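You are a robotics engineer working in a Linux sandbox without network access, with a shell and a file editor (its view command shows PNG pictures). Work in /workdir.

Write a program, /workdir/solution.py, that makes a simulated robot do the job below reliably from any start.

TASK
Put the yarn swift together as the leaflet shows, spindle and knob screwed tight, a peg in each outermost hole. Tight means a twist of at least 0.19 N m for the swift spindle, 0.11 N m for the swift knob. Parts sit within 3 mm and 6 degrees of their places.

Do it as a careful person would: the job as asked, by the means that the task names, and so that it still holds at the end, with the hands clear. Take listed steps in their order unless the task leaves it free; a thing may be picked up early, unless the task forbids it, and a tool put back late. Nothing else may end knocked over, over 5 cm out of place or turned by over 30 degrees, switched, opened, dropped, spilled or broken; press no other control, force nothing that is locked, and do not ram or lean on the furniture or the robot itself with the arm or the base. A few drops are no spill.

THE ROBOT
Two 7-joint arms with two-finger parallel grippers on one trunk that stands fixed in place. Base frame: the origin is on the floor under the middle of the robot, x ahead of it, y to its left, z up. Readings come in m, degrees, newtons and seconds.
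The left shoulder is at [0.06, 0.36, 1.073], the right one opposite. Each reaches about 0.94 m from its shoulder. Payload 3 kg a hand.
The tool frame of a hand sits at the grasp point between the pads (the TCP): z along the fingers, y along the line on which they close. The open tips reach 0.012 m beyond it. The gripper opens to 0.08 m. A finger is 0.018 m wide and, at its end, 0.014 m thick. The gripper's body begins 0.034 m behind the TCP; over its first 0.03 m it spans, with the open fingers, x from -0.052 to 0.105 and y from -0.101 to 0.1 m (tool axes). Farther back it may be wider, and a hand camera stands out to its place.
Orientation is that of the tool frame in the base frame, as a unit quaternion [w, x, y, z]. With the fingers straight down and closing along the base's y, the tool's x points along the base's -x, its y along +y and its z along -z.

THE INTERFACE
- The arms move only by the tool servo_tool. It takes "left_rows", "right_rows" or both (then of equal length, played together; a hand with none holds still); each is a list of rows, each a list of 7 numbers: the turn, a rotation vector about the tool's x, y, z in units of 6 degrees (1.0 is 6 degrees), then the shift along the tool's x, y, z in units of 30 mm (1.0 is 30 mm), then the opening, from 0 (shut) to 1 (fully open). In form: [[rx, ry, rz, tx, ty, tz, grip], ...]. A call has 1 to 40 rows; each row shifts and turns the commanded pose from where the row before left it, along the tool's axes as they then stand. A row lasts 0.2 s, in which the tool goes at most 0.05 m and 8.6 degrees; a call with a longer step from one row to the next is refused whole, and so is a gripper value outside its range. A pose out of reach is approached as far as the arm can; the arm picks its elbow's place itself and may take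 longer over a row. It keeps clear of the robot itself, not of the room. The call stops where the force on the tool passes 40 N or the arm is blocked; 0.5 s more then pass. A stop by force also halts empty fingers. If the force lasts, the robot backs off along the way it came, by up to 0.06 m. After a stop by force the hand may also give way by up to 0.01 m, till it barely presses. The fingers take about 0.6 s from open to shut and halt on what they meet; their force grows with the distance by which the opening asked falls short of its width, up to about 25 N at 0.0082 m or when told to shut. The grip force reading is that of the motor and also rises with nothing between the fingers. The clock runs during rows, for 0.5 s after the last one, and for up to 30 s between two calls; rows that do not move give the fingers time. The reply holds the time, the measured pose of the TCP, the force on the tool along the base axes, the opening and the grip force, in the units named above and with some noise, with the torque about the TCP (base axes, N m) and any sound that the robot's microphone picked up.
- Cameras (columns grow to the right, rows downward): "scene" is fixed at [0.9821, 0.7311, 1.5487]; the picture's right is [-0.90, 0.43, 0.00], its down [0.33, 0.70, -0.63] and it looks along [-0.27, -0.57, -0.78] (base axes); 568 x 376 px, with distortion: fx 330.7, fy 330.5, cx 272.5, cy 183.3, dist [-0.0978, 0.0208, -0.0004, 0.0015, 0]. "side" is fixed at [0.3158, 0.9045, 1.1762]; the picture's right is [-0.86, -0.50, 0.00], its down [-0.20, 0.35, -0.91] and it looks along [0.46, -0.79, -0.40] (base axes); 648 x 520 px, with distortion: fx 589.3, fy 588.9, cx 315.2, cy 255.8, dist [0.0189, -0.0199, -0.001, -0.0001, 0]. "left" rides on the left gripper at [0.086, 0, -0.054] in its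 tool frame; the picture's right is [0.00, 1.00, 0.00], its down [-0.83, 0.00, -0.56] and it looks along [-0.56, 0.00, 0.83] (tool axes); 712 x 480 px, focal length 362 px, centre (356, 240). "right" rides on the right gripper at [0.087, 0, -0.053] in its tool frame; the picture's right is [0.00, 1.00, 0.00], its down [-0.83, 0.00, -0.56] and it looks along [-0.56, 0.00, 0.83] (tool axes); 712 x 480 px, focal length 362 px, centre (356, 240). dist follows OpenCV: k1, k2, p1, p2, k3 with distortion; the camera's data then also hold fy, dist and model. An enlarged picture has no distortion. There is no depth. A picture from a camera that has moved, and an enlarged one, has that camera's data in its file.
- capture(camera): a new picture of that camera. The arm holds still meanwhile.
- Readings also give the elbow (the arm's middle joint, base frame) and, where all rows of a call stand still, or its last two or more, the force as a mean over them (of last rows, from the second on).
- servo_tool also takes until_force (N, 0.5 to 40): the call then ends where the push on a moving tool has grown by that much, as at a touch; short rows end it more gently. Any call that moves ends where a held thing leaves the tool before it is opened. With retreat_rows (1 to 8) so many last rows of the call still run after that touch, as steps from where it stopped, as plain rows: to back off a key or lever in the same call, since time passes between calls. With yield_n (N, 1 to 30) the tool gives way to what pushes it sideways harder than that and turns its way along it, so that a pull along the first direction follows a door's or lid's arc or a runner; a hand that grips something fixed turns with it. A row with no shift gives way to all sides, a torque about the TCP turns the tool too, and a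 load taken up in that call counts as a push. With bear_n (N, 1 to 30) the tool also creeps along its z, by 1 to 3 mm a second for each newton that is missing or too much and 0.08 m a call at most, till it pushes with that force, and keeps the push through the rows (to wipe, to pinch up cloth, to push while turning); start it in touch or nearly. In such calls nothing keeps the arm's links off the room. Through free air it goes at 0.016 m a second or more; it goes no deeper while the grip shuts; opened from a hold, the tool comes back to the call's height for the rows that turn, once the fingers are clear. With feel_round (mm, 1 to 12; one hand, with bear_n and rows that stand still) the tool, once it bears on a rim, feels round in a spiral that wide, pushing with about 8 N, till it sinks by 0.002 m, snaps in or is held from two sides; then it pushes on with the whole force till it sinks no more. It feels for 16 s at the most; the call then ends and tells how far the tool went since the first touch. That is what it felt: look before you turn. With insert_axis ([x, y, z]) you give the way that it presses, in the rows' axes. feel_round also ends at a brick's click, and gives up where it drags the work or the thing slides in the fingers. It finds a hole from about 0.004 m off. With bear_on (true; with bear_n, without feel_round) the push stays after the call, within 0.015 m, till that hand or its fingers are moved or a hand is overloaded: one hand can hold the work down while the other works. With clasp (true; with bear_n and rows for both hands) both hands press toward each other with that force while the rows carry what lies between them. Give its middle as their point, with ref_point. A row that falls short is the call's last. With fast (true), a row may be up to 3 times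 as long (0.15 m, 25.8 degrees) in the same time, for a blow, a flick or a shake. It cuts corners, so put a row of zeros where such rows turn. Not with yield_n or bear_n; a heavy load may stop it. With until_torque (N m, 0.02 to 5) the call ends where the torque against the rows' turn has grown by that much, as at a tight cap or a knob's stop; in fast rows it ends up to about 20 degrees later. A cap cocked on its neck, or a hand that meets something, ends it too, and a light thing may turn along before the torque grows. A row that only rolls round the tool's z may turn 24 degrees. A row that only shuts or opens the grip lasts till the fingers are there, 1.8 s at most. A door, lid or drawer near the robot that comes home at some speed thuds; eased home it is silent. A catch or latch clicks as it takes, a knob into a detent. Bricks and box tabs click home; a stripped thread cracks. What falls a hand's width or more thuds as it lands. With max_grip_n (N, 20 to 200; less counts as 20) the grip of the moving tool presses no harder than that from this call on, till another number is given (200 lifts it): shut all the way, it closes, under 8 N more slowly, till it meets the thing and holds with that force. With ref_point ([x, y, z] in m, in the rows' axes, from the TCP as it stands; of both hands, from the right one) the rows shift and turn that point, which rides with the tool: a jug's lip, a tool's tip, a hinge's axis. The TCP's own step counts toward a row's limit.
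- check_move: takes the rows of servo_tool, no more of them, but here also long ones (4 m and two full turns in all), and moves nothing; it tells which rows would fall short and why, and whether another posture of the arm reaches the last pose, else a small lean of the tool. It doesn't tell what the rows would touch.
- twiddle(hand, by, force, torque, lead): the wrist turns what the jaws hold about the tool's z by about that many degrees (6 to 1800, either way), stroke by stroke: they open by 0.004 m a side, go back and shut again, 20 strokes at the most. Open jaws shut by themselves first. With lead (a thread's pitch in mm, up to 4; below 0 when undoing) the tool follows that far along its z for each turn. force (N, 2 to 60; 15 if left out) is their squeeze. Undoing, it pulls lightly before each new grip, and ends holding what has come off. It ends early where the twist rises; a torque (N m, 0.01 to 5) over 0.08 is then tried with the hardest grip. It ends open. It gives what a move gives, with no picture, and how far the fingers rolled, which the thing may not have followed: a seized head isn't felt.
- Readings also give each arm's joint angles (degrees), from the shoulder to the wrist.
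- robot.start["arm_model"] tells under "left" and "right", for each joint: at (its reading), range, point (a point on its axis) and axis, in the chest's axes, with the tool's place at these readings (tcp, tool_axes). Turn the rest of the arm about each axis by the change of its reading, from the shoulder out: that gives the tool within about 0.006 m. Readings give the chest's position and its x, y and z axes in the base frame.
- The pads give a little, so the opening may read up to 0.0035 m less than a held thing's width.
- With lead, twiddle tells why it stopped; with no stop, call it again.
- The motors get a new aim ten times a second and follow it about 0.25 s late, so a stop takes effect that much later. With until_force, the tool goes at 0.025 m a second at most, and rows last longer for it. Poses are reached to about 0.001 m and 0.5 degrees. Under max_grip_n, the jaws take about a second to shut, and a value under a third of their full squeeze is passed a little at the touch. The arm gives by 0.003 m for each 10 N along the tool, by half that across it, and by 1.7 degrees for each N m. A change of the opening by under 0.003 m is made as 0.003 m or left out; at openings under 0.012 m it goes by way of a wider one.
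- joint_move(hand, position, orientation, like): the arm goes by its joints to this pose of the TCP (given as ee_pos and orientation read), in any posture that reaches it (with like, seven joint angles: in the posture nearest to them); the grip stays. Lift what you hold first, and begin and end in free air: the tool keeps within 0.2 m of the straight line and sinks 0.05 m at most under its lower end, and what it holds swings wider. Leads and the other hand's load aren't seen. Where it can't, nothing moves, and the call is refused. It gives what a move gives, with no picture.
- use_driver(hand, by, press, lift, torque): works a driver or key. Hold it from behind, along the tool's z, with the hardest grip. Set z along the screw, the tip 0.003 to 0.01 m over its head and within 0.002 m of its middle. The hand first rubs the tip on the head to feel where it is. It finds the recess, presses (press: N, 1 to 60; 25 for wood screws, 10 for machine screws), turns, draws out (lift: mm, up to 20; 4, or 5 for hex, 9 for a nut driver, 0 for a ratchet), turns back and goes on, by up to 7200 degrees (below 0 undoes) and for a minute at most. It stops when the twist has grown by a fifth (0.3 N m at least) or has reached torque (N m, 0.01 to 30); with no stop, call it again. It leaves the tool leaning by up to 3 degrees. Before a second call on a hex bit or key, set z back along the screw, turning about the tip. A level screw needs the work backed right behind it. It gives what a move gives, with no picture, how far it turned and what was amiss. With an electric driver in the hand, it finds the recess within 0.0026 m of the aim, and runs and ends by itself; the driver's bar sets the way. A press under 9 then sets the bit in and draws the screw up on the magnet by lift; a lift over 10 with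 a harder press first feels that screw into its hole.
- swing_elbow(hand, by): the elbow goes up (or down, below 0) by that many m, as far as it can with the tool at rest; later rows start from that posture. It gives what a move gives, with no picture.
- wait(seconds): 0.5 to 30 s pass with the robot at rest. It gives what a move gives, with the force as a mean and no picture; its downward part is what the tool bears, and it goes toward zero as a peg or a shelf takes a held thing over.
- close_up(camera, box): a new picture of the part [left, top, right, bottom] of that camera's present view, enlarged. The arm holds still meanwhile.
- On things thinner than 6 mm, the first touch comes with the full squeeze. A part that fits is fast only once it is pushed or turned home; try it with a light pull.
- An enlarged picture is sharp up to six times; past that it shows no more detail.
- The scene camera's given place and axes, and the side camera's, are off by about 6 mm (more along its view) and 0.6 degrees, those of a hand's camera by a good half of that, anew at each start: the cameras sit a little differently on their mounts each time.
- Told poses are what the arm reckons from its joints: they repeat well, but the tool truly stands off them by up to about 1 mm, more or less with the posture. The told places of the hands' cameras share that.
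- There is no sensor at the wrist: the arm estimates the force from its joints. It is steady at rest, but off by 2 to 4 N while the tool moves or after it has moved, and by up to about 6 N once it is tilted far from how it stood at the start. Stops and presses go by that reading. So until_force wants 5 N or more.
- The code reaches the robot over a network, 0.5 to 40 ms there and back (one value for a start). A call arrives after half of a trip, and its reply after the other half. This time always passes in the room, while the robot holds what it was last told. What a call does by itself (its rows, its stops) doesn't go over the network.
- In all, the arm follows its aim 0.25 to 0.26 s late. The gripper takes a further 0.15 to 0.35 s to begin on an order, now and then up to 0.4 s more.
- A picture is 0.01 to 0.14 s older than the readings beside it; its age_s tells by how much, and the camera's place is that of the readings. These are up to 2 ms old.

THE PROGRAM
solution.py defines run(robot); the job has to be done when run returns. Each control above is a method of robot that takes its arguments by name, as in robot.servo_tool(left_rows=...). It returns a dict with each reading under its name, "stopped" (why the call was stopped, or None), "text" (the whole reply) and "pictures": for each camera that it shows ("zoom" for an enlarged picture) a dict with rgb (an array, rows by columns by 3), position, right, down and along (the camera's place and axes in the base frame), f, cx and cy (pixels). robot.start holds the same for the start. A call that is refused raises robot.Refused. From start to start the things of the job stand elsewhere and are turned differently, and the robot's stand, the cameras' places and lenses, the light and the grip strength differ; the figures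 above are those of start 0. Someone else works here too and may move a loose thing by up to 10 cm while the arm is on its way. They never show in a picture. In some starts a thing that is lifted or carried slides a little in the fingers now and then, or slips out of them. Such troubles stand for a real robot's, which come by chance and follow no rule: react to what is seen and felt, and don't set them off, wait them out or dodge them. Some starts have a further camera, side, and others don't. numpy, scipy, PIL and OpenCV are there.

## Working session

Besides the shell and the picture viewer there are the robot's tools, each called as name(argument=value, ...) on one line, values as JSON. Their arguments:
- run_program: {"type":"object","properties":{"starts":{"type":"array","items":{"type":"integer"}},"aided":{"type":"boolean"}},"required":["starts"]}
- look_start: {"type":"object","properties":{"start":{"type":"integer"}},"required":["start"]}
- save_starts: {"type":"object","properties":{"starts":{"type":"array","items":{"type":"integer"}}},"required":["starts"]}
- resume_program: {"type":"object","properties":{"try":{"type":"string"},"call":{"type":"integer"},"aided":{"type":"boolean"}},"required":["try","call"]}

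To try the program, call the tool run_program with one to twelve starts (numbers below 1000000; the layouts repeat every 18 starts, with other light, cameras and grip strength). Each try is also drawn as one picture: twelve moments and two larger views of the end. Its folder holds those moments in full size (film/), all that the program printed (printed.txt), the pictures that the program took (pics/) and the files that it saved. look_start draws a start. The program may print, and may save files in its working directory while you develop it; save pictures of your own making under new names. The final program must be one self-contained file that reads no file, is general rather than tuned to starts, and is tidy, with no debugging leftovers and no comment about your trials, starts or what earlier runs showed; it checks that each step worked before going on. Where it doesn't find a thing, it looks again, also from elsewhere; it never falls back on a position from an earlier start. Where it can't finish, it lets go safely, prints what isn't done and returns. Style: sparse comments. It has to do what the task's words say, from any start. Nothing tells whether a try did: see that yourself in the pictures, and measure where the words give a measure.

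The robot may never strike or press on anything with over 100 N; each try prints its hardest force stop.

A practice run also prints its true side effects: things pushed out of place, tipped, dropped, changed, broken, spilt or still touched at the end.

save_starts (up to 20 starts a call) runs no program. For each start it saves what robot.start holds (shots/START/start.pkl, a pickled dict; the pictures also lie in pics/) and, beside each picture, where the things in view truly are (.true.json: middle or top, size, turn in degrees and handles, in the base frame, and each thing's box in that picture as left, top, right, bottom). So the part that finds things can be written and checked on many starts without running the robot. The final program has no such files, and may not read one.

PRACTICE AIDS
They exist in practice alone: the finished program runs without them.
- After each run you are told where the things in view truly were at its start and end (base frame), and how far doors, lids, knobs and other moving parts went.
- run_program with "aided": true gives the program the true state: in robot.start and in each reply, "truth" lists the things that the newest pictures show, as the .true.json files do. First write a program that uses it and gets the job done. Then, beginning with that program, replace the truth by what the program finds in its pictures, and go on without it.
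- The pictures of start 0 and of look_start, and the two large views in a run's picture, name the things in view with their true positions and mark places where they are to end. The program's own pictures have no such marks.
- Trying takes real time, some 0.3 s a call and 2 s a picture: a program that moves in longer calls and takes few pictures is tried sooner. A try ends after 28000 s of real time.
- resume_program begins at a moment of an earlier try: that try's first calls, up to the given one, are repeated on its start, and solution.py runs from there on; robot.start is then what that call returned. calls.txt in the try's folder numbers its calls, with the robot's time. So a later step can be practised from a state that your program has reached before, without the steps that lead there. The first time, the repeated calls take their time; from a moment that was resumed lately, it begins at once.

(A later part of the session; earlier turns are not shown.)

```bash
cd /workdir; cat dev/src/d_plan.py dev/src/e_scene.py
```

```text
# ---------------------------------------------------------------- choosing grips

LIFT = 0.055  # how high the hand hovers


def gaps(poses, boxes, obstacles, far=0.03):
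    """For each pose, the least room between boxes that ride on it and the obstacles (up to far)."""
    (A, a), (B, b) = ([np.array(column) for column in zip(*group)] for group in (boxes, obstacles))
    room, back = np.full(len(poses), far), inv(B)
    for first in range(0, len(poses), 200):
        A_ = poses[first:first + 200, None] @ A
        t = np.tensordot(A_[..., 3], back[:, :3], (2, 2))
        n, i, j = np.nonzero(norm(np.maximum(np.abs(t) - b, 0), axis=-1) < far + norm(a, axis=1)[:, None])
        R = (back[j, :3, :3] @ A_[n, i, :3, :3]).transpose(0, 2, 1)
        crossed = unit(np.cross(np.eye(3)[:, None, None], R)).transpose(1, 0, 2, 3).reshape(-1, 9, 3)
        axes = np.concatenate([np.broadcast_to(np.eye(3), R.shape), R, crossed], 1)
        apart = np.abs(axes @ t[n, i, j, :, None]) - np.abs(axes) @ b[j, :, None]
        apart -= np.abs(axes @ R.transpose(0, 2, 1)) @ a[i, :, None]
        np.minimum.at(room, first + n, apart.max((1, 2)))
    return room


def lowest(poses, boxes):
    corners = np.vstack([carry(T, SIGNS * half) for T, half in boxes])
    return (poses[:, 2, :3] @ corners.T).min(1) + poses[:, 2, 3]


def costs(arm, poses, opening, obstacles):
    """What it costs to bring the hand down to each of the poses; infinite where that can't be done."""
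    hand, cost = fingers(opening) + PALM, np.full(len(poses), np.inf)
    at = np.flatnonzero((poses[:, 2, 2] < -0.55) & (lowest(poses, hand) > TOP + 0.8 * MM))
    strain = arm.strain(poses[at])
    at, strain = at[np.isfinite(strain)], strain[np.isfinite(strain)]
    T = poses[at]
    room = np.min([gaps(shift(z=z) @ T, hand, obstacles, 0.015) for z in (0, LIFT / 2, LIFT)], 0)
    twisted = np.sqrt(np.abs(3 - (T[:, :3, :3] * arm.T[:3, :3]).sum((1, 2))))
    away = np.minimum(1, norm(T[:, :2, 3] - arm.T[:2, 3], axis=1) / 0.04 + 2 * twisted) + 0.1 * twisted
    awkward = 4 * (1 + T[:, 2, 2]) + 8 * np.abs(T[:, 2, 1]) + 4 * (1 - room / 0.015) ** 2
    cost[at] = np.where(room > 2.5 * MM, strain + awkward + away, np.inf)
    return cost


class Grip:
    """The tool's pose in a part's axes: at x and z (mm), tilted about the closing line and drawn back."""

    def __init__(self, width, x, z, tilt, back=0, gape=12, roll=0):
        self.width, self.open, self.tilt = width * MM, (width + gape) * MM, tilt
        self.T = shift(x * MM, 0, z * MM) @ turn(Y, tilt) @ DOWN @ shift(z=-back * MM) @ turn(Z, roll)
        self.cost = (x / 55) ** 2 + back / 4 + (tilt / 40) ** 2 * (abs(tilt) < 80) + (12 - gape) / 2

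    def shows_middle(self):
        x, _, z = inv(self.T)[:3, 3]
        return 8 < np.degrees(np.arctan2(0.086 - x, 0.069 + z)) < 60


def bar_grips(width):
    return [Grip(width, s * x, 5.5, tilt, back) for s in (-1, 1) for x in (36, 50, 70, 90, 110)
            for tilt in (-34, -25, -12, 0, 12, 25, 34) for back in (0, 2)]


TILTS = (0, -12, 12, -25, 25, -45, 45)
SHAFT, COLLAR_GRIP = Grip(8, 0, 13, 0), Grip(26, 0, -5.3, 38, 2)
GRIPS = {
    'base': bar_grips(40), 'foot': bar_grips(40), 'lower arm': bar_grips(32), 'upper arm': bar_grips(32),
    'ring': [Grip(36, 0, z, tilt, 1) for tilt in TILTS for z in (6, 2)],
    'knob': [Grip(29.7, 0, 3.5, tilt, back) for tilt in TILTS + (-90, 90, -135, 135) for back in (1, 4)],
    'peg': [Grip(14, 0, 20, tilt) for tilt in TILTS[:5]] + [Grip(14, 0, z, s * tilt, 7) for s in (-1, 1)
                                                            for z, tilt in ((14, 48), (5, 90))],
    'spindle': [SHAFT] + [Grip(26, 0, -14.9, s * tilt, 2, gape) for s in (-1, 1) for tilt in (80, 102, 112, 125)
                          for gape in (12, 7)]
    + [Grip(8, 0, z, s * 102, back, 7) for s in (-1, 1) for z, back in ((4, 4.5), (12, 6), (20, 8))]
    + [Grip(13.3, 0, -14.9, 90, 17, 8, roll) for roll in (-90, 90)],
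}


def alike(kind, T):
    """The poses that are the same to the part as this one."""
    if kind in BARS:
        return np.array([T, T @ turn(Z, 180)])
    axis, frames = T[:3, 2], []
    for up in (axis, -axis)[:1 + (kind == 'ring')]:
        tilt = np.degrees(np.arccos(np.clip(up[2], -1, 1)))
        upright = flat(*T[:3, 3], np.degrees(np.arctan2(up[1], up[0]))) @ turn(Y, tilt) if tilt > 7 else shift(*T[:3, 3])
        frames += [upright @ turn(Z, a) for a in range(0, 360, 15)]
    return np.array(frames)


def table(arm, kind, places, grips, obstacles):
    """For each place of the part and each grip, the cost of the best tool pose, and that pose."""
    poses = np.array([alike(kind, T) for T in places])[:, None] @ np.array([grip.T for grip in grips])[:, None]
    cost = np.zeros(poses.shape[:3])
    for opening in {grip.open for grip in grips}:
        at = [grip.open == opening for grip in grips]
        cost[:, at] = costs(arm, poses[:, at].reshape(-1, 4, 4), opening, obstacles).reshape(cost[:, at].shape)
    best = np.take_along_axis(poses, cost.argmin(2)[..., None, None, None], 2)[:, :, 0]
    return cost.min(2) + [grip.cost / 2 for grip in grips], best


Move = namedtuple('Move', 'cost arm grip pick place seat')


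# ---------------------------------------------------------------- what stands where

STEPS = ('foot', 'spindle', 'ring', 'lower arm', 'upper arm', 'knob', 'peg', 'peg', 'peg', 'peg')
HEIGHT = {'foot': 0, 'spindle': 0.0329, 'ring': 0.035, 'lower arm': 0.054, 'upper arm': 0.054, 'knob': 0.075}
ENTRY = {'foot': 0.022, 'spindle': 0.016, 'ring': 0.0465, 'lower arm': 0.0265, 'upper arm': 0.018, 'knob': 0.008,
         'peg': 0.012}  # height over its seat at which a part first meets the swift
THREAD = {'spindle': 0.0045, 'knob': 0.007}
ROTOR = ('lower arm', 'upper arm', 'peg')


class Scene:
    def __init__(self, arms):
        self.arms, self.board, self.rack, self.base = arms, Part('board'), Part('rack'), Part('base')
        self.stand, self.rotor, self.loose = [self.base], [], [Part(kind) for kind in STEPS]

    def parts(self, *but):
        return [p for p in (self.rack, *self.stand, *self.rotor, *self.loose) if p.T is not None and p not in but]

    def obstacles(self, *but):
        """The parts, and round the board the room that the leaflet and other things on the table may take."""
        slope = self.board.T @ shift(0.215, 0, -0.01) @ turn(Y, 32)
        sides = [span(-400, 400, s * 390, s * 600, -9, h) for s, h in ((1, 38), (-1, -8))]
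        return bulk(self.parts(*but)) + placed(sides, self.board.T) + placed([span(0, 99, -450, 450, 0, 340)], slope)

    def arrange(self):
        """Sets the swift level, and its rotor on the spindle."""
        for group, z in ((self.stand, 0.011), (self.rotor, 0.065)):
            if group:
                fix = flat(*self.base.p[:2], TOP + z, heading(group[0].T)) @ inv(group[0].T)
                for part in group:
                    part.T = fix @ part.T

    def spin(self):
        return heading(inv(self.base.T) @ self.rotor[0].T) if self.rotor else 0.0

    def seats(self, kind):
        if kind == 'peg':
            holes = [bar_.T @ shift(x, 0, 0.042) for bar_ in self.rotor[:2] for x in (-0.16, 0.16)]
            return [T for T in holes if all(norm(T[:3, 3] - peg.p) > 0.03 for peg in self.rotor[2:])]
        return [self.base.T @ flat(0, 0, HEIGHT[kind], {'foot': 90, 'upper arm': 90 + self.spin()}.get(kind, 0))]

    def seat_of(self, part):
        """The free seat nearest to the part, turned as the part is, as far as the seat allows."""
        seat = min(self.seats(part.kind), key=lambda T: norm(T[:3, 3] - part.p))
        if part.kind in BARS:
            return max(alike(part.kind, seat), key=lambda T: T[:3, 0] @ part.T[:3, 0])
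        return pose((swing(part.T[:3, 2], seat[:3, 2]) @ part.T)[:3, :3], seat[:3, 3])

    def misfit(self, part):
        """How far the part is beside and over its seat, and turned from it (degrees)."""
        off = inv(self.seat_of(part)) @ part.T
        return norm(off[:2, 3]), off[2, 3], np.degrees(Rotation.from_matrix(off[:3, :3]).magnitude())

    def seated(self, part, height=0.0):
        """Whether the part is on its seat, or at most that high over it."""
        beside, over, turned_ = self.misfit(part)
        return beside < 2.2 * MM and -3 * MM < over < height + 2 * MM and turned_ < (3 if part.kind in BARS else 6)

    def add(self, part):
        self.arrange()
        part.T = self.seat_of(part)
        self.loose.remove(part)
        (self.rotor if part.kind in ROTOR else self.stand).append(part)

    def ghosts(self, *kinds):
        return [Part(kind, self.seats(kind)[0]) for kind in kinds if any(p.kind == kind for p in self.loose)]

    def sockets(self, kind):
        """Poses in the rack's free holes."""
        if kind not in ('peg', 'spindle'):
            return []
        holes = [self.rack.T @ shift(x, 0, {'peg': 0.045, 'spindle': 0.0384}[kind]) for x in np.arange(-0.12, 0.13, 0.06)]
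        return [T for T in holes if all(norm(T[:2, 3] - p.p[:2]) > 0.02 or p.p[2] > T[2, 3] + 0.02 for p in self.parts(self.rack))]

    def free_places(self, part):
        """Poses in which the part could be laid down on the board, clear of all else and of the swift to be."""
        kind = part.kind
        turns = {'ring': [np.eye(4)], 'knob': [np.eye(4)] + [turn(Z, a) @ turn(Y, 90) for a in range(0, 360, 90)] * int(lean(part.T) > 120)}
        tilt = {'spindle': 102, 'peg': 87}.get(kind, 0)
        turns = turns.get(kind) or [turn(Z, a) @ turn(Y, tilt) for a in range(0, 360 if tilt else 180, 45)]
        spots = [carry(self.board.T, np.array([x, y, 0])) for x in np.arange(-0.15, 0.11, 0.05) for y in np.arange(-0.25, 0.31, 0.05)]
        poses = np.array([shift(*spot[:2], rest_height(kind, R)) @ R for spot in spots for R in turns])
        poses = poses[[overhang(self.board, carry(T, part.shape.corners)).max() == 0 for T in poses]]
        room = gaps(poses, part.shape.bulk, self.obstacles(part) + bulk(self.ghosts('foot') * (kind != 'foot')), 0.06)
        best = np.argsort(norm(poses[:, :2, 3] - self.board.p[:2] + (0.12, 0.08), axis=1) - 5 * room)
        return list(poses[[i for i in best if room[i] > 0.015][:12 * len(turns) + 12]])

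    def refit(self, views, reach=5):
        """Fits the swift to the views. Returns how well it fits where its parts are to be seen."""
        self.arrange()
        others, before = self.parts(), self.base.T
        search(Body(self.stand, (9,) * 6), views[:1], others, (reach, reach, 0, 0, 0, reach / 2))
        hits = [refine(Body(self.stand, (3, 3, 1.5, 0.25, 0.25, 2)), views, others)[1]]
        if len(self.stand) > 1:  # the foot has play in its notch
            groups = self.stand[1:2], self.stand[:1] + self.stand[2:]
            hits = [fit(Body(group, (0.3, 0.3, 0.05, 0.02, 0.02, 0.2)), views, others, (4, 3))[1] for group in groups]
        for part in self.rotor:
            part.T = self.base.T @ inv(before) @ part.T
        if self.rotor:
            search(Body(self.rotor, (9,) * 6), views[:1], others, (0, 0, 0, 0, 0, 2 * reach))
            hits.append(refine(Body(self.rotor, (1.5, 1.5, 1.5, 0.7, 0.7, 3)), views, others)[1])
        return share(np.concatenate(hits), 40)

    def track(self, views, reach=5):
        before = [part.T for part in self.stand + self.rotor]
        if self.refit(views, reach) < 0.5:
            for part, T in zip(self.stand + self.rotor, before):
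                part.T = T
            raise Trouble('the swift is not where it was')

    def find_swift(self, views):
        """Finds the swift as far as it is built: where it was, or else wherever there is a walnut bar."""
        group, before, best = self.stand + self.rotor, self.base.T, (0.0, None)
        shape = [inv(before) @ part.T for part in group]
        spots = patches('base', views, self.loose, self.board, (0.26, 0.04), np.arange(0, 180, 2), 2)
        starts = [before] + [flat(*p, before[2, 3], heading(before) + wrap(a - heading(before), 90)) for p, a in spots]
        for start, spin in itertools.product(starts, (0, 45, -45, 90) if self.rotor else (0,)):
            if best[0] < 0.75:
                for part, T in zip(group, shape):
                    part.T = start @ turn(Z, spin * (part in self.rotor)) @ T
                self.refit(views, 20)
                best = max(best, (self.refit(views), [part.T for part in group]), key=lambda b: b[0])
        for part, T in zip(group, best[1] if best[0] > 0.55 else before @ np.array(shape)):
            part.T = T
        if best[0] <= 0.55:
            raise Trouble('the swift was not found')

    def refit_load(self, arm, views):
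        """Finds how the part lies between the fingers. Returns how well it fits."""
        part, others, tool = arm.load, self.parts(), views[0].tool
        frame = tool @ turn(Y, np.degrees(np.arctan2(arm.held[0, 2], arm.held[2, 2])))
        best, facets = (0.0, tool @ arm.held), 15 * (part.kind in THREAD)
        for slide in (0, 5, 14):
            if best[0] < 0.85:
                part.T = tool @ arm.held
                search(Body([part], (9,) * 6, frame), views[:1], others, (slide, 0, slide, 0, 2 * slide, 0))
                search(Body([part], (9,) * 6, part.T), views, others, (0, 0, 0, 0, 0, facets))
                score = agreement(part, *refine(Body([part], (1.5, 0.3, 1.5, 0.7, 2, 0.7 + facets), frame), views, others))
                best = max(best, (score - slide / 200, part.T), key=lambda b: b[0])
        arm.held = inv(tool) @ best[1]
        part.T = arm.T @ arm.held
        return best[0]

    def find(self, part, views):
        """Finds a loose part anew, unless it is still where it was."""
        if part.T is None or recognise(part, views, self.parts(), 8) < 0.78:
            part.T, seats = None, []
            if part.kind == self.loose[0].kind and part is not self.base:
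                seats = [seat @ shift(z=THREAD.get(part.kind, 0) / 2) for seat in self.seats(part.kind)]
            if part.kind in BARS:
                score, T = find_bar(part.kind, views, self.parts(), self.board, seats)
            else:
                score, T = find_small(part.kind, views, self.parts(), self.board, self.sockets(part.kind) + seats)
            part.T = T if score > 0.6 else None
        part.lay = part.T

    def take_in(self, views):
        """Brings all places up to date from pictures of the whole board."""
        if self.board.T is None:
            self.board.T = find_board(views)
            self.rack.T = self.board.T @ shift(y=-0.33)
            body = Body([self.board, self.rack], (20, 20, 0.1, 0.01, 0.01, 2))
            search(body, views, [], (20, 20, 0, 0, 0, 1))
            if share(fit(body, views, [], (8, 6, 4, 3))[1]) < 0.35:
                self.board.T = self.rack.T = None
                raise Trouble('the board was not found')
        grid = np.array([(x, y, 0) for x in np.arange(-0.18, 0.19, 0.02) for y in np.arange(-0.3, 0.36, 0.02)])
        wood = carry(self.board.T, grid)
        for arm in self.arms:
            own = [view for view in views if view.arm is arm]
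            colours = [view.sample(view.rgb, view.project(wood[view.open_to(wood, [])])[0][None])[0] for view in own]
            arm.white = np.median(np.vstack(colours), 0) if own else arm.white
        for view in views:
            anchor(view, [self.board, self.rack], self.parts())
        if len(self.stand) == 1:
            self.find(self.base, views)
        else:
            self.find_swift(views)
        if self.base.T is None:
            raise Trouble('the base was not found')
        self.arrange()
        for part in sorted(self.loose, key=lambda p: (p.kind not in BARS, p.kind != 'peg')):
            self.find(part, views)
```

```bash
cd /workdir; cat dev/src/f_job.py
```

```text
# ---------------------------------------------------------------- the job

STROKE = 255  # degrees that the wrist turns in one go: an odd number of half facets
RECEIVE = turn(X, -60) @ turn(Z, -90) @ DOWN


class Job:
    def __init__(self, robot):
        self.left, self.right = self.arms = Arm(robot, 'left'), Arm(robot, 'right')
        self.scene, self.surveys, self.calibrated = Scene(self.arms), 0, set()
        self.tried, self.doubts = None, Counter()  # the last arm and grip, and how often each has failed

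    # ---- moving about

    def travel(self, arm, goal, opening=None, alone=True):
        """Goes to the pose over all that is in the way, as low as is safe."""
        for other in self.arms:
            if alone and other is not arm and other.off(other.rest) > 0.03:
                self.travel(other, other.rest, alone=False)
        boxes = fingers(max(arm.opening, opening or 0)) + PALM + (placed(arm.load.shape.bulk, arm.held) if arm.load else [])
        for z in np.arange(min(arm.T[2, 3], goal[2, 3]), TOP + 0.36, 0.012):
            a, b = (shift(z=max(0, z - T[2, 3])) @ T for T in (arm.T, goal))
            way = np.array(arm.path(a, b, 0.025 if arm.load else 0.04))
            if self.scene.board.T is None:
                if z > TOP + 0.25:
                    break
            elif min(gaps(way, boxes, self.scene.obstacles(arm.load)).min(), lowest(way, boxes).min() - TOP) > 0.016:
                break
        if opening is not None:
            arm.grip = min(1.0, opening / 0.08)
        stopped = arm.follow(arm.path(arm.T, a, 0.025) + list(way) + arm.path(b, goal, 0.025))
        if not stopped and arm.off(goal) > 3 * MM:
            stopped = arm.go(goal)
        if stopped or arm.off(goal) > 6 * MM:
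            raise Trouble(f'the {arm.side} hand did not get where it was to go')

    def descend(self, arm, goal):
        """Brings the open hand down round a part."""
        arm.go(shift(z=0.03) @ goal, 0.02)
        for height in (0.008, 0):
            if arm.go(shift(z=height) @ goal, 0.004, until_force=8) and arm.off(goal) > 2 * MM:
                raise Trouble('the fingers met something on their way down')

    def survey(self):
        """Looks at the whole board with both hands; each time from somewhat other places."""
        views, (dx, dy) = [], [(0, 0), (-0.04, 0.04), (0.02, -0.04), (-0.08, 0)][self.surveys % 4]
        self.surveys += 1
        for arm, stops in zip(self.arms, ([(0.59, 0.33, 1.06, 0), (0.73, 0.46, 1.02, -90)],
                                          [(0.59, -0.03, 1.06, 0), (0.73, -0.19, 1.02, 90)])):
            for stop in stops:
                self.travel(arm, shift(dx, dy) @ flat(*stop) @ DOWN, 0.08)
                arm.jaws(0.08)
                views += arm.look()
                if calibrate(views[-1]) > 0.7:
                    self.calibrated.add(arm)
        if len(self.calibrated) < 2:
            raise Trouble('a hand camera does not show the fingers clearly')
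        self.scene.take_in(views)
        return views

    # ---- planning

    def meeting(self):
        """The left hand's pose when it takes the spindle over."""
        return shift(*self.scene.board.p + (-0.12, -0.07, 0.145)) @ RECEIVE

    def stroke_start(self, arm, T):
        """The upright pose at T's place, with the pads on T's facets, from which the wrist can turn a whole stroke."""
        roll = arm.mid_roll(shift(*T[:3, 3]) @ DOWN) + STROKE / 2
        return shift(*T[:3, 3]) @ turn(Z, roll + wrap(heading(T) - roll, 30)) @ DOWN

    def seat_table(self, arm, part, seats):
        """Like table, for the part's seats. Threaded parts need an upright hand, or else the other hand."""
        grips, obstacles = GRIPS[part.kind], self.scene.obstacles(part)
        if part.kind not in THREAD:
            cost, poses = table(arm, part.kind, seats, grips, obstacles)
            return cost + [0 if part.kind not in BARS or grip.shows_middle() else np.inf for grip in grips], poses
        cost, poses = np.full((1, len(grips)), np.inf), np.zeros((1, len(grips), 4, 4))
        for i, grip in enumerate(grips):
            if grip.tilt == 0:
                poses[0, i] = self.stroke_start(arm, seats[0] @ grip.T)
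                cost[0, i] = arm.strain(poses[0, i])[0] + grip.cost
            elif part.kind == 'spindle' and arm is self.right and grip.width == COLLAR_GRIP.width:
                spindle = self.meeting() @ inv(SHAFT.T)
                T = min((spindle @ turn(Z, a) @ grip.T for a in (0, 180)), key=lambda T: T[2, 2])
                taker = placed(fingers(SHAFT.open) + PALM, self.meeting())
                room = gaps(T[None], fingers(grip.open) + PALM, taker + obstacles)[0]
                poses[0, i], cost[0, i] = T, arm.strain(T)[0] + 4 * (1 - room / 0.03) ** 2 if room > 3 * MM else np.inf
        return cost, poses

    def route(self, part, seats, aside=False):
        """The first move on the best way to a seat. Where needed (or with aside) the way leads over free places."""
        scene, grips = self.scene, GRIPS[part.kind]
        rows = [[table(arm, part.kind, [part.T], grips, scene.obstacles(part)) for arm in self.arms],
                [self.seat_table(arm, part, seats) for arm in self.arms]]
        for arm, (cost, _) in zip(self.arms, rows[0]):
            cost += [1.5 * self.doubts[arm, grip] for grip in grips]
        direct = min((here[0] + there[0]).min() for here, there in zip(*rows))
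        places = scene.free_places(part) if aside or direct > 16 else []
        if places:
            later = scene.ghosts('foot', 'lower arm', 'upper arm') if part.kind == 'knob' else scene.ghosts('foot')
            obstacles = scene.obstacles(part) + bulk([p for p in later if p.kind != part.kind])
            rows.append([table(arm, part.kind, places, grips, obstacles) for arm in self.arms])
        cost, poses = (np.concatenate([np.concatenate([t[i] for t in row], 1) for row in rows]) for i in (0, 1))
        left = np.r_[np.inf, np.zeros(len(seats)), np.full(len(places), np.inf)]
        for _ in range(2):
            left[1:] = np.minimum(left, 6 + (cost + (cost + left[:, None]).min(0)).min(1))[1:]
        if aside:
            left[1:1 + len(seats)] = np.inf
        total = cost[0] + cost + left[:, None]
        goal, i = np.unravel_index(total.argmin(), total.shape)
        return Move(total[goal, i], self.arms[i // len(grips)], grips[i % len(grips)], poses[0, i], poses[goal, i],
                    goal <= len(seats))

    def hindrance(self, part):
        """A loose part that lies where this one is to go, or that couldn't be taken once it is there."""
        scene = self.scene
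        ghosts = {'foot': scene.ghosts('foot'), 'lower arm': scene.ghosts('lower arm', 'upper arm')}.get(part.kind)
        for other in scene.loose if ghosts else ():
            if other is not part and other.T is not None and norm(other.p - scene.base.p) < 0.3:
                if gaps(other.T[None], other.shape.bulk, bulk(ghosts))[0] < 8 * MM:
                    return other
                obstacles = scene.obstacles(other, part) + bulk(ghosts)
                if other.kind not in BARS and min(table(arm, other.kind, [other.T], GRIPS[other.kind], obstacles)[0].min()
                                                  for arm in self.arms) > 8:
                    return other
        return None

    # ---- taking and placing

    def fetch(self, part, seats, aside=False):
        """Picks the part up and returns the move that it is held for."""
        scene, looks = self.scene, 0
        while True:
            move = self.route(part, seats, aside)
            if np.isinf(move.cost):
                raise Trouble(f'there is no way to take the {part.kind}')
            arm, hover = move.arm, shift(z=LIFT) @ move.pick
            if looks and arm.off(hover) < 0.012:
                break
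            self.travel(arm, hover, move.grip.open)
            looks += 1
            if relocate(part, arm.look(), scene.parts()) < 0.55 or looks > 4:
                raise Trouble(f'the {part.kind} is not where it was')
            part.lay = part.T
        self.tried = arm, move.grip
        self.descend(arm, move.pick)
        arm.clamp(move.grip.width)
        x, _, z = (inv(arm.T) @ move.pick)[:3, 3]
        arm.load, arm.held, arm.grasp = part, shift(x, 0, z) @ inv(move.grip.T), move.grip
        arm.rise(LIFT)
        return move

    def check_load(self, arm, views):
        if self.scene.refit_load(arm, views) < 0.5:
            raise Trouble(f'the {arm.load.kind} is not to be seen between the fingers')

    def lay_down(self, arm, place):
        """Lays the held part down in this pose."""
        part = arm.load
        self.travel(arm, shift(z=0.03) @ place @ inv(arm.held))
        self.scene.refit_load(arm, arm.look())
        if part.kind not in BARS:
            place = pose((swing(part.T[:3, 2], place[:3, 2]) @ part.T)[:3, :3], place[:3, 3])
        goal = place @ inv(arm.held)
        goal[2, 3] += max(-0.5 * MM, TOP - lowest(goal[None], fingers(arm.grasp.open) + PALM)[0])
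        arm.go(shift(z=0.014) @ goal, 0.01)
        arm.go(goal, 0.002, until_force=6)
        arm.release(arm.grasp.open)
        part.T = part.lay = place
        arm.rise(LIFT)

    def put_back(self, arm):
        """Lays the held part down where it came from, or on the best free place; failing that, as it is held."""
        scene, part = self.scene, arm.load
        free = scene.free_places(part)
        places = np.vstack([alike(part.kind, T) for T in [part.lay] + scene.sockets(part.kind) + free])
        cost = costs(arm, places @ inv(arm.held), arm.grasp.open, scene.obstacles(part)) + 5 * norm(places[:, :3, 3] - part.lay[:3, 3], axis=1)
        as_held = pose(part.T[:3, :3], [*(free + [part.lay])[0][:2, 3], rest_height(part.kind, part.T)])
        self.lay_down(arm, places[cost.argmin()] if np.isfinite(cost.min()) else as_held)

    def hand_over(self, move):
        giver, taker, part = self.right, self.left, self.right.load
        self.travel(giver, move.place)
        self.check_load(giver, giver.look(carry(part.T, part.shape.corners)))
        spindle = self.meeting() @ inv(SHAFT.T)
        goal = pose((swing(part.T[:3, 2], spindle[:3, 2]) @ part.T)[:3, :3], spindle[:3, 3]) @ inv(giver.held)
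        if gaps(goal[None], fingers(giver.grasp.open) + PALM, placed(fingers(0.03) + PALM, self.meeting()))[0] < MM:
            raise Trouble('the spindle has turned between the fingers')
        giver.settle(goal)
        self.travel(taker, shift(y=0.08) @ self.meeting() @ shift(z=-0.07), 0.03, alone=False)
        goal = shift(*carry(part.T, SHAFT.T[:3, 3])) @ swing(spindle[:3, 2], part.T[:3, 2]) @ RECEIVE
        taker.go(goal @ shift(z=-0.05))
        for back in (0.01, 0):
            if taker.go(goal @ shift(z=-back), 0.005, until_force=8):
                taker.go(goal @ shift(z=-0.08))
                raise Trouble('the hands met in passing the spindle')
        try:
            taker.clamp(SHAFT.width)
        except Trouble:
            taker.jaws(0.03)
            taker.go(goal @ shift(z=-0.08))
            raise
        giver.release(0.05)
        taker.load, taker.held, taker.grasp = part, inv(SHAFT.T), SHAFT
        giver.go(giver.T @ shift(z=-0.07))
        self.travel(giver, giver.rest, alone=False)

    def align(self, arm):
        """Looks at the held part and its seat together."""
        scene, part = self.scene, arm.load
        end = part.shape.corners[part.shape.corners[:, 2] < (-0.03 if part.kind == 'peg' else 0.012)]
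        if part.kind in BARS:
            end = SIGNS * (0.025, 0.025, 0.011)
        detail = np.vstack([carry(part.T, end), carry(shift(z=min(ENTRY[part.kind], 0.02)) @ scene.seat_of(part), end)])
        views = arm.look() if part.kind == 'foot' else arm.look(detail)
        self.check_load(arm, views)
        scene.track(views)

    def over_seat(self, arm, height):
        return shift(z=height) @ self.scene.seat_of(arm.load) @ inv(arm.held)

    def mate(self, arm, place):
        """Brings the held part down on its seat, or on the start of its thread."""
        scene, part = self.scene, arm.load
        entry, end = ENTRY[part.kind], THREAD.get(part.kind, 0)
        self.travel(arm, shift(z=entry + 0.025) @ place)
        for attempt in range(4):
            self.align(arm)
            goal = self.over_seat(arm, end)[None]
            room = gaps(goal, fingers(arm.grasp.open - 6 * MM) + PALM, scene.obstacles(part))[0]
            if room < 0 or lowest(goal, fingers(arm.grasp.width) + PALM)[0] < TOP - MM or np.isinf(arm.strain(goal)[0]):
                raise Trouble(f'the {part.kind} has turned between the fingers')
            arm.go(self.over_seat(arm, entry + 0.012), 0.01)
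            arm.go(self.over_seat(arm, entry + 0.008), 0.004)
            self.align(arm)
            arm.go(self.over_seat(arm, entry + 0.004), 0.003)
            arm.go(self.over_seat(arm, entry + 0.002), 0.003)
            goal = self.over_seat(arm, end - (0.0015 if end else 0.0005))
            for _ in range(3):
                stopped, left = arm.go(goal, 0.0015, until_force=6), arm.T[2, 3] - goal[2, 3]
                if not stopped or left < (4.5 if end else 2.5) * MM or not attempt and left > entry - end - 3 * MM:
                    break
                arm.play([arm.row()] * 2, bear_n=8, feel_round=2 + attempt // 2)
                goal = shift(*arm.T[:2, 3] - goal[:2, 3]) @ goal
            self.align(arm)
            if scene.seated(part, end + MM):
                return
            arm.rise(entry + 0.02 - scene.misfit(part)[1])
        raise Trouble(f'the {part.kind} does not go into its place')

    def gauge(self, arm, part, reach=5):
        """Looks where a part that was let go sits on the swift. Returns its misfit."""
        scene, before = self.scene, self.scene.seat_of(part)
        views = arm.look(carry(part.T, SIGNS * 0.025 if part.kind in BARS else part.shape.corners))
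        scene.track(views, reach)
        part.T = scene.seat_of(part) @ inv(before) @ part.T
        facets = 15 * (part.kind in THREAD)
        search(Body([part], (9,) * 6, part.T), views[:1], scene.parts(), (0, 0, 2.5, 0, 0, 0))
        search(Body([part], (9,) * 6, part.T), views, scene.parts(), (0, 0, 0, 0, 0, facets))
        if share(refine(Body([part], (0.8, 0.8, 2, 2, 2, 1 + facets)), views, scene.parts())[1]) < 0.5:
            raise Trouble(f'the {part.kind} has not stayed on the swift')
        part.lay = part.T
        return scene.misfit(part)

    # ---- screwing

    def twist_on(self, arm, part, axis, degrees, step, press, **options):
        """Turns the hand clockwise about the upright through axis, pressed down by press. Returns how far it turned."""
        arm.follow([shift(z=-press * k) @ arm.T for k in (0.5, 1, 1)])
        start, angles = arm.T, np.linspace(0, degrees, int(np.ceil(degrees / step)) + 1)[1:]
        arm.follow([shift(z=-a / 360 * MM) @ about(axis, turn(Z, -a)) @ start for a in angles], **options)
        return (heading(start @ inv(arm.T)) + 30) % 360 - 30

    def facet(self, part):
        return heading(inv(self.scene.base.T) @ part.T)

    def screw(self, arm, part, grip):
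        """Screws the part down, stroke by stroke, till it is on its seat and no longer follows the hand."""
        scene, stuck = self.scene, 0
        limit = {'until_torque': 0.3} if part.kind == 'knob' else {}
        for _ in range(20):
            axis, before = part.p, self.facet(part)
            if not arm.load:
                arm.settle(self.stroke_start(arm, part.T @ grip.T))
                arm.clamp(grip.width)
                axis = arm.T[:3, 3] + arm.T[:3, 0] * ((part.p - arm.T[:3, 3]) @ arm.T[:3, 0])
            turned_ = self.twist_on(arm, part, axis, STROKE, 8, 2 * MM, **limit)
            arm.release(grip.open)
            part.T = shift(z=-turned_ / 720 * MM) @ about(part.p, turn(Z, -turned_)) @ part.T
            goal = self.stroke_start(arm, part.T @ grip.T)
            arm.go(shift(*goal[:3, 3]) @ turn(Z, arm.angles(arm.T)[0]) @ DOWN)
            arm.roll(arm.angles(goal)[0] - arm.angles(arm.T)[0])
            height = self.gauge(arm, part)[1]
            stuck = stuck + 1 if abs(wrap(self.facet(part) - before + turned_, 30)) > 5 or turned_ < 25 else 0
            if height < MM and stuck > len(limit):
                arm.rise(LIFT)
                return
            if stuck > 3:
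                break
        raise Trouble(f'the {part.kind} does not go down its thread')

    def tighten(self, part):
        """The smooth shaft slips too soon: holds the base down by the collar and turns that till the fingers slip."""
        scene, press = self.scene, 5 * MM
        for _ in range(10):
            seat = scene.seat_of(part)
            starts = np.array([seat @ turn(Z, a) @ COLLAR_GRIP.T for a in range(0, 360, 30)])
            cost = [sum(costs(arm, about(part.p, turn(Z, -a)) @ starts, COLLAR_GRIP.open, scene.obstacles(part))
                        for a in (0, 22, 45)) for arm in self.arms]
            side, i = np.unravel_index(np.argmin(cost), np.shape(cost))
            if np.isinf(cost[side][i]):
                raise Trouble('the collar is out of reach')
            arm = self.arms[side]
            self.travel(arm, shift(z=LIFT) @ starts[i], COLLAR_GRIP.open)
            self.gauge(arm, part)
            facet, base = self.facet(part), heading(scene.base.T)
            start = flat(*scene.seat_of(part)[:3, 3], wrap(heading(part.T) - heading(seat), 30)) @ shift(*-seat[:3, 3]) @ starts[i]
            self.descend(arm, start)
            arm.clamp(COLLAR_GRIP.width)
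            turned_ = self.twist_on(arm, part, part.p, 45, 3, press)
            arm.release(COLLAR_GRIP.open)
            arm.rise(LIFT)
            height = self.gauge(arm, part, 25)[1]
            if abs(wrap(heading(scene.base.T) - base)) > 8:
                press = min(press + 2 * MM, 9 * MM)
            elif height < MM and turned_ > 35 and abs(wrap(self.facet(part) - facet, 30)) < 6:
                return
        raise Trouble('the spindle does not get tight')

    # ---- the rotor

    def turn_rotor(self, degrees):
        """Pushes the rotor round with an arm of it between the open fingers."""
        scene, grips = self.scene, [Grip(32, s * x, 6, tilt) for s in (-1, 1) for x in (60, 80, 100) for tilt in (0, -15, 15)]
        scene.arrange()
        starts = np.array([T @ grip.T for bar_ in scene.rotor[:2] for T in alike(bar_.kind, bar_.T) for grip in grips])
        riders = bulk(scene.rotor[2:] + scene.stand[-1:])
        crowded = np.where(gaps(starts, fingers(0.044) + PALM, riders) > 4 * MM, 0, np.inf)
        arc = [about(scene.base.p, turn(Z, a)) for a in np.linspace(0, degrees, int(abs(degrees) / 3) + 2)]
        cost = [crowded + sum(costs(arm, T @ starts, 0.044, scene.obstacles(*scene.rotor)) for T in arc[::5] + arc[-1:])
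                for arm in self.arms]
        side, i = np.unravel_index(np.argmin(cost), np.shape(cost))
        if np.isinf(cost[side][i]):
            raise Trouble('the rotor is out of reach')
        arm, held, aim = self.arms[side], inv(scene.rotor[0].T) @ starts[i], scene.spin() + degrees
        self.travel(arm, shift(z=LIFT) @ starts[i], 0.044)
        scene.track(arm.look())
        start, degrees = scene.rotor[0].T @ held, wrap(aim - scene.spin())
        self.descend(arm, start)
        arm.jaws(0.035)
        arm.follow([about(scene.base.p, turn(Z, a)) @ start for a in np.linspace(0, degrees, int(abs(degrees) / 3) + 2)])
        done = about(scene.base.p, turn(Z, wrap(arm.angles(arm.T)[0] - arm.angles(start)[0])))
        for part in scene.rotor:
            part.T = done @ part.T
        arm.jaws(0.044)
        arm.rise(LIFT)
        scene.track(arm.look())
        scene.arrange()

    def handy_holes(self):
        """The free outer holes that the hand at the rack reaches well, after turning the rotor if there is none."""
        for _ in range(3):
            seats = self.scene.seats('peg')
            cost = table(self.right, 'peg', seats, GRIPS['peg'][:5], self.scene.obstacles())[0].min(1)
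            if cost.min() < 7:
                return [seat for seat, c in zip(seats, cost) if c < 7]
            self.turn_rotor(90)
        return self.scene.seats('peg')

    # ---- the steps

    def step(self):
        """Does the next thing that is to be done, and checks it."""
        scene = self.scene
        scene.arrange()
        kind = scene.loose[0].kind
        known = [p for p in scene.loose if p.kind == kind and p.T is not None]
        if not known:
            raise Trouble(f'the {kind} was not found')
        part = min(known, key=lambda p: (not scene.seated(p), lean(p.T) > 20, p.p[0]))
        if scene.seated(part, THREAD.get(kind, 0)):
            arm, grip = self.left, GRIPS[kind][0]
            if kind in THREAD:
                self.travel(arm, shift(z=LIFT) @ self.stroke_start(arm, part.T @ grip.T), grip.open)
                self.gauge(arm, part)
                self.descend(arm, self.stroke_start(arm, part.T @ grip.T))
        else:
            seats, other = self.handy_holes() if kind == 'peg' else scene.seats(kind), self.hindrance(part)
            move = self.fetch(other, scene.seats(other.kind), True) if other else self.fetch(part, seats)
            arm, grip, place = move.arm, move.grip, move.place
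            if not move.seat:
                self.lay_down(arm, place @ inv(grip.T))
                return
            if kind == 'spindle' and grip is not SHAFT:
                self.hand_over(move)
                arm, grip, place = self.left, SHAFT, self.stroke_start(self.left, seats[0] @ SHAFT.T)
            self.mate(arm, place)
            if kind not in THREAD:
                arm.release(grip.open)
                part.T = scene.seat_of(part)
                arm.rise(LIFT)
                self.gauge(arm, part)
                if not scene.seated(part):
                    raise Trouble(f'the {kind} is not down in its place')
        if kind in THREAD:
            self.screw(arm, part, grip)
        if kind == 'spindle':
            self.tighten(part)
        scene.add(part)
        self.tried = None

    def finish(self):
        """Turns the rotor in line with the feet, as the leaflet shows it, and looks whether all pegs still stand."""
        scene = self.scene
        for _ in range(4):
            if abs(wrap(scene.spin(), 180)) > 2:
                self.turn_rotor(-wrap(scene.spin(), 180))
        views = self.survey()
        for peg in scene.rotor[2:]:
            if recognise(Part('peg', peg.T), views, scene.parts(peg), 3) < 0.4:
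                scene.rotor.remove(peg)
                scene.loose.append(peg)
        if scene.loose or abs(wrap(scene.spin(), 180)) > 4:
            raise Trouble('the swift is not as the leaflet shows it')

    def let_go(self):
        """Frees both hands without dropping anything."""
        for arm in self.arms:
            if arm.load:
                self.put_back(arm)
            elif arm.T[2, 3] < TOP + 0.2:
                arm.jaws(min(0.08, arm.opening + 0.012))
                arm.rise(LIFT)

    def park(self):
        for arm in self.arms:
            self.travel(arm, arm.rest, alone=False)


def run(robot):
    job, failures, lost, done = Job(robot), Counter(), True, False
    while not done and failures[len(job.scene.loose)] < 8:
        try:
            if lost:
                job.let_go()
                job.survey()
                lost = False
            if job.scene.loose:
                job.step()
            else:
                job.finish()
                done = True
        except (Trouble, robot.Refused) as trouble:
            print(f'Trying again: {trouble}.')
            failures[len(job.scene.loose)] += 1
            job.doubts[job.tried] += 1
            lost = True
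    for action in (job.let_go, job.park):
        with suppress(Trouble, robot.Refused):
            action()
    if not done:
        print('Not done:', ', '.join(part.kind for part in job.scene.loose) or 'turning the rotor in line with the feet')
```

```bash
cd /workdir; ls dev; cat dev/wrap.py dev/lim.py dev/build.sh dev/tr2.sh dev/off.py dev/replay.py; ls runs | tail -20
```

```text
build.sh
calib.py
ed.py
exp1.py
exp2.py
exp3.py
exp4.py
kin.py
layouts.py
lib0.py
lim.py
logged.py
off.py
replay.py
sheet.py
short.sh
src
t1.py
t10.py
t11.py
t12.py
t13.py
t14.py
t15.py
t16.py
t17.py
t18.py
t19.py
t2.py
t20.py
t21.py
t22.py
t23.py
t24.py
t25.py
t26.py
t3.py
t4.py
t5.py
t6.py
t7.py
t8.py
t9.py
tr.sh
tr2.sh
wrap.py

# ======== development wrapper ========
import time as _time, pickle as _pickle, traceback as _tb, sys as _sys
np.set_printoptions(precision=1, suppress=True, linewidth=200)
_F = open('trace.txt', 'w')
def _log(*a): print(*a, file=_F, flush=True)
_NAMES = {'cross foot': 'foot', 'swift spindle': 'spindle', 'spacer ring': 'ring', 'swift knob': 'knob', 'swift base': 'base', 'yarn peg': 'peg'}
class Logged:
    def __init__(s, robot):
        s.r, s.start, s.Refused, s.n, s.t, s.truth, s.npic = robot, robot.start, robot.Refused, 0, 0, [], 0
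        s.rec = open('replies.pkl', 'wb'); _pickle.dump(robot.start, s.rec)
    def __getattr__(s, name):
        def call(**kw):
            r = getattr(s.r, name)(**kw); s.n += 1
            if r.get('truth'): s.truth = r['truth']
            slim = dict(r); slim['pictures'] = {k: {**p, 'rgb': cv2.imencode('.png', np.asarray(p['rgb'], np.uint8))[1]} for k, p in (r.get('pictures') or {}).items()}
            _pickle.dump((name, kw, slim), s.rec); s.rec.flush()
            o = f'   {s.n} {name[:7]}'; s.npic += len(slim['pictures'])
            for side in ('left', 'right'):
                if (side + '_rows' in kw or kw.get('hand') == side) and side + '_ee_pos' in r:
                    s.t = r['t']
                    o += f" {side[0].upper()}{len(kw.get(side + '_rows', []))} p{np.round(np.array(r[side + '_ee_pos']) * 1000, 1).tolist()} F{r[side + '_wrist_force']} M{r[side + '_moment']} w{r[side + '_grip_width'] * 1000:.1f}/{r[side + '_finger_force']} q{[round(v) for v in r[side + '_joint angles']]} t{r['t']}"
            o += ' ' + ' '.join(f'{k}={v}' for k, v in kw.items() if not k.endswith('_rows'))
            tail = [l for l in r['text'].split('\n') if not l.startswith(('t:', 'left_', 'right_', 'chest')) and 'stops so far' not in l and 'joints allow' not in l]
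            if name not in ('capture', 'close_up'): o += ' | ' + ' | '.join(tail)
            else: o += f' pic#{s.npic}'
            _log(o.replace(', ', ','))
            return r
        return call
_R = None
def _err(part):
    if part is None or part.T is None: return 'none'
    c = [np.array(t['centre']) for t in _R.truth if _NAMES.get(t['name'], t['name']) == part.kind]
    o = f'{part.kind}{part.p * 1000} h{heading(part.T):.1f} l{lean(part.T):.1f}'
    return o + (f' err{(part.p - min(c, key=lambda q: norm(q - part.p))) * 1000}' if c else '')
def _show(v):
    if isinstance(v, Part): return _err(v)
    if isinstance(v, Arm): return v.side + (f'<{_err(v.load)}>' if v.load else '')
    if isinstance(v, Move): return f"{v.arm.side} c{v.cost:.1f} grip{v.grip.T[:3, 3] * 1000} t{v.grip.tilt} roll{v.arm.angles(v.pick)[0]:.0f} seat={v.seat}"
    if isinstance(v, (float, np.floating)): return f'{v:.4g}'
    if isinstance(v, tuple): return '(' + ' '.join(map(_show, v)) + ')'
    if isinstance(v, Scene): return _err(v.base) + (f' spin{v.spin():.1f}' if v.base.T is not None else '')
    if isinstance(v, (str, int, bool)): return str(v)
    return ''
def _trace(owner, name, enter=False, extra=None):
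    f = getattr(owner, name) if owner else globals()[name]
    def g(*a, **k):
        t0 = _time.process_time()
        if enter: _log(f'>> {name} [{_R.n} t{_R.t}]', *map(_show, a))
        try: r = f(*a, **k)
        except Trouble as e:
            _log(f'!! {name}: {e}'); raise
        if not enter: _log(f'== {name}', *map(_show, a), '->', _show(r), extra(*a) if extra else '', f'cpu{_time.process_time() - t0:.1f}')
        return r
    if owner: setattr(owner, name, g)
    else: globals()[name] = g
for _n in ('survey', 'step', 'fetch', 'lay_down', 'put_back', 'hand_over', 'mate', 'screw', 'tighten', 'turn_rotor', 'finish', 'let_go', 'park'):
    if hasattr(Job, _n): _trace(Job, _n, True)
for _n in ('route', 'gauge', 'hindrance', 'twist_on'): _trace(Job, _n)
for _n in ('refit', 'find'): _trace(Scene, _n)
_trace(Scene, 'refit_load', extra=lambda s, a, v: f'held{(a.held @ a.grasp.T)[:3, 3] * 1000}{Rotation.from_matrix((a.held @ a.grasp.T)[:3, :3]).as_rotvec(degrees=True)}')
_trace(None, 'calibrate')
def _in_survey():
    f = _sys._getframe(1)
    while f:
        if f.f_code.co_name in ('find_bar', 'find_small', 'find'): return True
        f = f.f_back
    return False
_locate = locate
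def locate(part, views, others, reach=6):
    r = _locate(part, views, others, reach)
    if not _in_survey(): _log('== locate', _err(part), f'{r:.2f}')
    return r
_S = open('snaps.pkl', 'wb'); _J = []
_vinit = View.__init__
def _vi(s, picture, arm):
    _vinit(s, picture, arm); s.no = _R.n
View.__init__ = _vi
_jinit = Job.__init__
def _ji(s, robot):
    _J.append(s); _jinit(s, robot)
Job.__init__ = _ji
def _snap(name, views, part=None, arm=None):
    sc = _J[0].scene; allp = [sc.board, sc.rack, *sc.stand, *sc.rotor, *sc.loose]
    _pickle.dump(dict(name=name, n=_R.n, truth=_R.truth, views=[(v.no, v.arm.side, v.arm.lens, v.arm.white, v.arm.mount, v.opening, v.fix) for v in views],
        parts=[(p.kind, p.T) for p in allp], ns=len(sc.stand), nr=len(sc.rotor), part=allp.index(part) if part in allp else None,
        arm=arm and (arm.side, arm.T, arm.held, arm.grasp and dict(arm.grasp.__dict__))), _S); _S.flush()
def _snapper(owner, name, pick):
    f = getattr(owner, name) if owner else globals()[name]
    def g(*a, **k):
        if not _in_survey(): _snap(name, *pick(*a))
        return f(*a, **k)
    if owner: setattr(owner, name, g)
    else: globals()[name] = g
_snapper(Scene, 'refit_load', lambda s, a, v, *r: (v, a.load, a))
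_snapper(Scene, 'refit', lambda s, v, *r: (v,))
_snapper(Scene, 'take_in', lambda s, v, *r: (v,))
_snapper(None, 'locate', lambda p, v, *r: (v, p))
_run = run
def run(robot):
    global _R
    _R = Logged(robot); t0 = _time.time()
    try: _run(_R)
    except Exception:
        _log(_tb.format_exc()); print(_tb.format_exc()[-900:])
    print(f'calls {_R.n} pics {_R.npic} sim {_R.t} real {_time.time() - t0:.0f} cpu {_time.process_time():.0f}')
_nt=[0]; _sv=Job.survey
def _survey(s):
    _nt[0]+=1
    if _nt[0]>4: raise RuntimeError('stop: too many troubles')
    return _sv(s)
Job.survey=_survey
cd /workdir; cat dev/src/[a-y]_*.py > solution.py
if [ "$1" != clean ]; then cat dev/wrap.py "$@" >> solution.py; fi
python3 -m py_compile solution.py
# like tr.sh but drops locate lines inside surveys
sh /workdir/dev/tr.sh "$@" | awk '/^>> survey/{s=1} /^>> (step|finish|let_go)/{s=0} !(s && /^== locate/)'
import glob,json,pickle,sys,os
for f in sorted(glob.glob('/workdir/dev/src/[a-y]_*.py')): exec(compile(open(f).read(),f,'exec'))
np.set_printoptions(precision=3,suppress=True,linewidth=170)
NAMES={'cross foot':'foot','swift spindle':'spindle','spacer ring':'ring','lower arm':'lower arm','upper arm':'upper arm','swift knob':'knob','swift base':'base','yarn peg':'peg','swift board':'board'}
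class FakeArm:
    def __init__(s,side): s.side=side; s.lens=np.eye(4); s.mount=MOUNT[side]; s.white=np.ones(3); s.T=np.eye(4); s.opening=0.08
def mount(pic,tool): return inv(tool)@pose(np.column_stack([pic[k] for k in('right','down','along')]),pic['position'])
def tool_of(r,side):
    q=r[side+'_orientation']; return pose(Rotation.from_quat([*q[1:],q[0]]).as_matrix(),r[side+'_ee_pos'])
_s=pickle.load(open('/workdir/shots/0/start.pkl','rb'))
MOUNT={k:mount(_s['pictures'][k],tool_of(_s,k)) for k in('left','right')}
def load_view(path,arm,opening=0.08):
    pic=json.load(open(path[:-4]+'.json')); pic['rgb']=cv2.imread(path)[...,::-1]
    arm.T=pose(np.column_stack([pic[k] for k in('right','down','along')]),pic['position'])@inv(MOUNT[arm.side]); arm.opening=opening
    return View(pic,arm)
def true_parts(s):
    T={}
    for f in glob.glob(f'/workdir/shots/{s%18}/pics/*.true.json'):
        for t in json.load(open(f))['things']:
            if t['name'] in NAMES: T[(t['name'],tuple(t['centre']))]=t
    out=[]
    for (n,c),t in sorted(T.items()):
        k=NAMES[n]
        if k=='board': continue
        if k=='base': out+=[Part('board',flat(c[0],c[1],TOP)),Part('rack',flat(c[0],c[1]-0.33,TOP))]
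        out.append(Part(k,flat(*c,t['yaw']))); out[-1].true=t
    return out
def draw(view,parts,others=(),scale=1,colour=(0,255,0)):
    im=np.ascontiguousarray(np.clip(view.rgb[...,::-1],0,255).astype(np.uint8)); im=cv2.resize(im,None,fx=scale,fy=scale,interpolation=cv2.INTER_CUBIC)
    for p in parts:
        if p.T is None: continue
        P,n=view.edges([p],list(parts)+list(others))
        if not len(P): continue
        gap,st=view.offsets(P,n,2)
        for (u,v),g,s_ in zip((view.project(P)[0]+0.5)*scale-0.5,gap,st):
            cv2.circle(im,(int(u*16),int(v*16)),12,colour if abs(g)<1.3 and s_>0.4 else (255,0,255),-1,cv2.LINE_AA,4)
    return im

def load_all(path):
    out=[]; f=open(path,'rb')
    while True:
        try: out.append(pickle.load(f))
        except EOFError: return out
_RUNS={}
def snaps(run):
    if run not in _RUNS: _RUNS[run]=(load_all(f'/workdir/runs/{run}/replies.pkl'),load_all(f'/workdir/runs/{run}/snaps.pkl'))
    return _RUNS[run][1]
class Snap:
    def __init__(s,run,d):
        s.d=d; s.n=d['n']; s.name=d['name']; arms={k:FakeArm(k) for k in('left','right')}; s.views=[]
        for no,side,lens,white,mnt,opening,fix in d['views']:
            a=arms[side]; a.lens,a.white,a.mount,a.opening=lens,white,mnt,opening
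            pic=dict(list(_RUNS[run][0][no][2]['pictures'].values())[0]); pic['rgb']=cv2.imdecode(pic['rgb'],1)
            s.views.append(View(pic,a)); s.views[-1].fix=fix
        s.scene=sc=Scene(tuple(arms.values())); P=[Part(k,T) for k,T in d['parts']]
        sc.board,sc.rack,sc.base=P[:3]; sc.stand=P[2:2+d['ns']]; sc.rotor=P[2+d['ns']:2+d['ns']+d['nr']]; sc.loose=P[2+d['ns']+d['nr']:]
        s.part=P[d['part']] if d['part'] is not None else None
        if d['arm']:
            side,T,held,g=d['arm']; s.arm=a=arms[side]; a.T,a.held,a.load=T,held,s.part; a.grasp=Grip(1,0,0,0); a.grasp.__dict__.update(g)
    def err(s,part):
        c=[np.array(t['centre']) for t in s.d['truth'] if NAMES.get(t['name'],t['name'])==part.kind]
        return (part.p-min(c,key=lambda q:norm(q-part.p)))*1000 if c else np.full(3,np.nan)
def snap(run,n,name): return Snap(run,[d for d in snaps(run) if d['n']==n and d['name']==name][0])
import sys,os,pickle,cv2
run_dir=os.path.abspath(sys.argv[1]); src=open('/workdir/solution.py').read()
f=open(run_dir+'/replies.pkl','rb'); start=pickle.load(f); os.makedirs('/tmp/rp'+sys.argv[1].replace('/','_'),exist_ok=True); os.chdir('/tmp/rp'+sys.argv[1].replace('/','_'))
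class R:
    Refused=KeyError; start=start
    def __getattr__(s,name):
        def call(**kw):
            n,k,r=pickle.load(f); assert n==name,(n,name)
            r['pictures']={c:{**p,'rgb':cv2.imdecode(p['rgb'],1)} for c,p in r['pictures'].items()}; return r
        return call
G={'__name__':'sol'}; exec(compile(src,'solution.py','exec'),G); G['run'](R())
os.system(f'cp snaps.pkl {run_dir}/')
016_start0
017_start0
018_start0
019_start0
020_start2
020_start5
020_start9
021_start2
022_start16
023_start12
023_start15
023_start6
024_start0
024_start16
024_start7
025_start0
025_start11
025_start16
025_start7
026_start2
```

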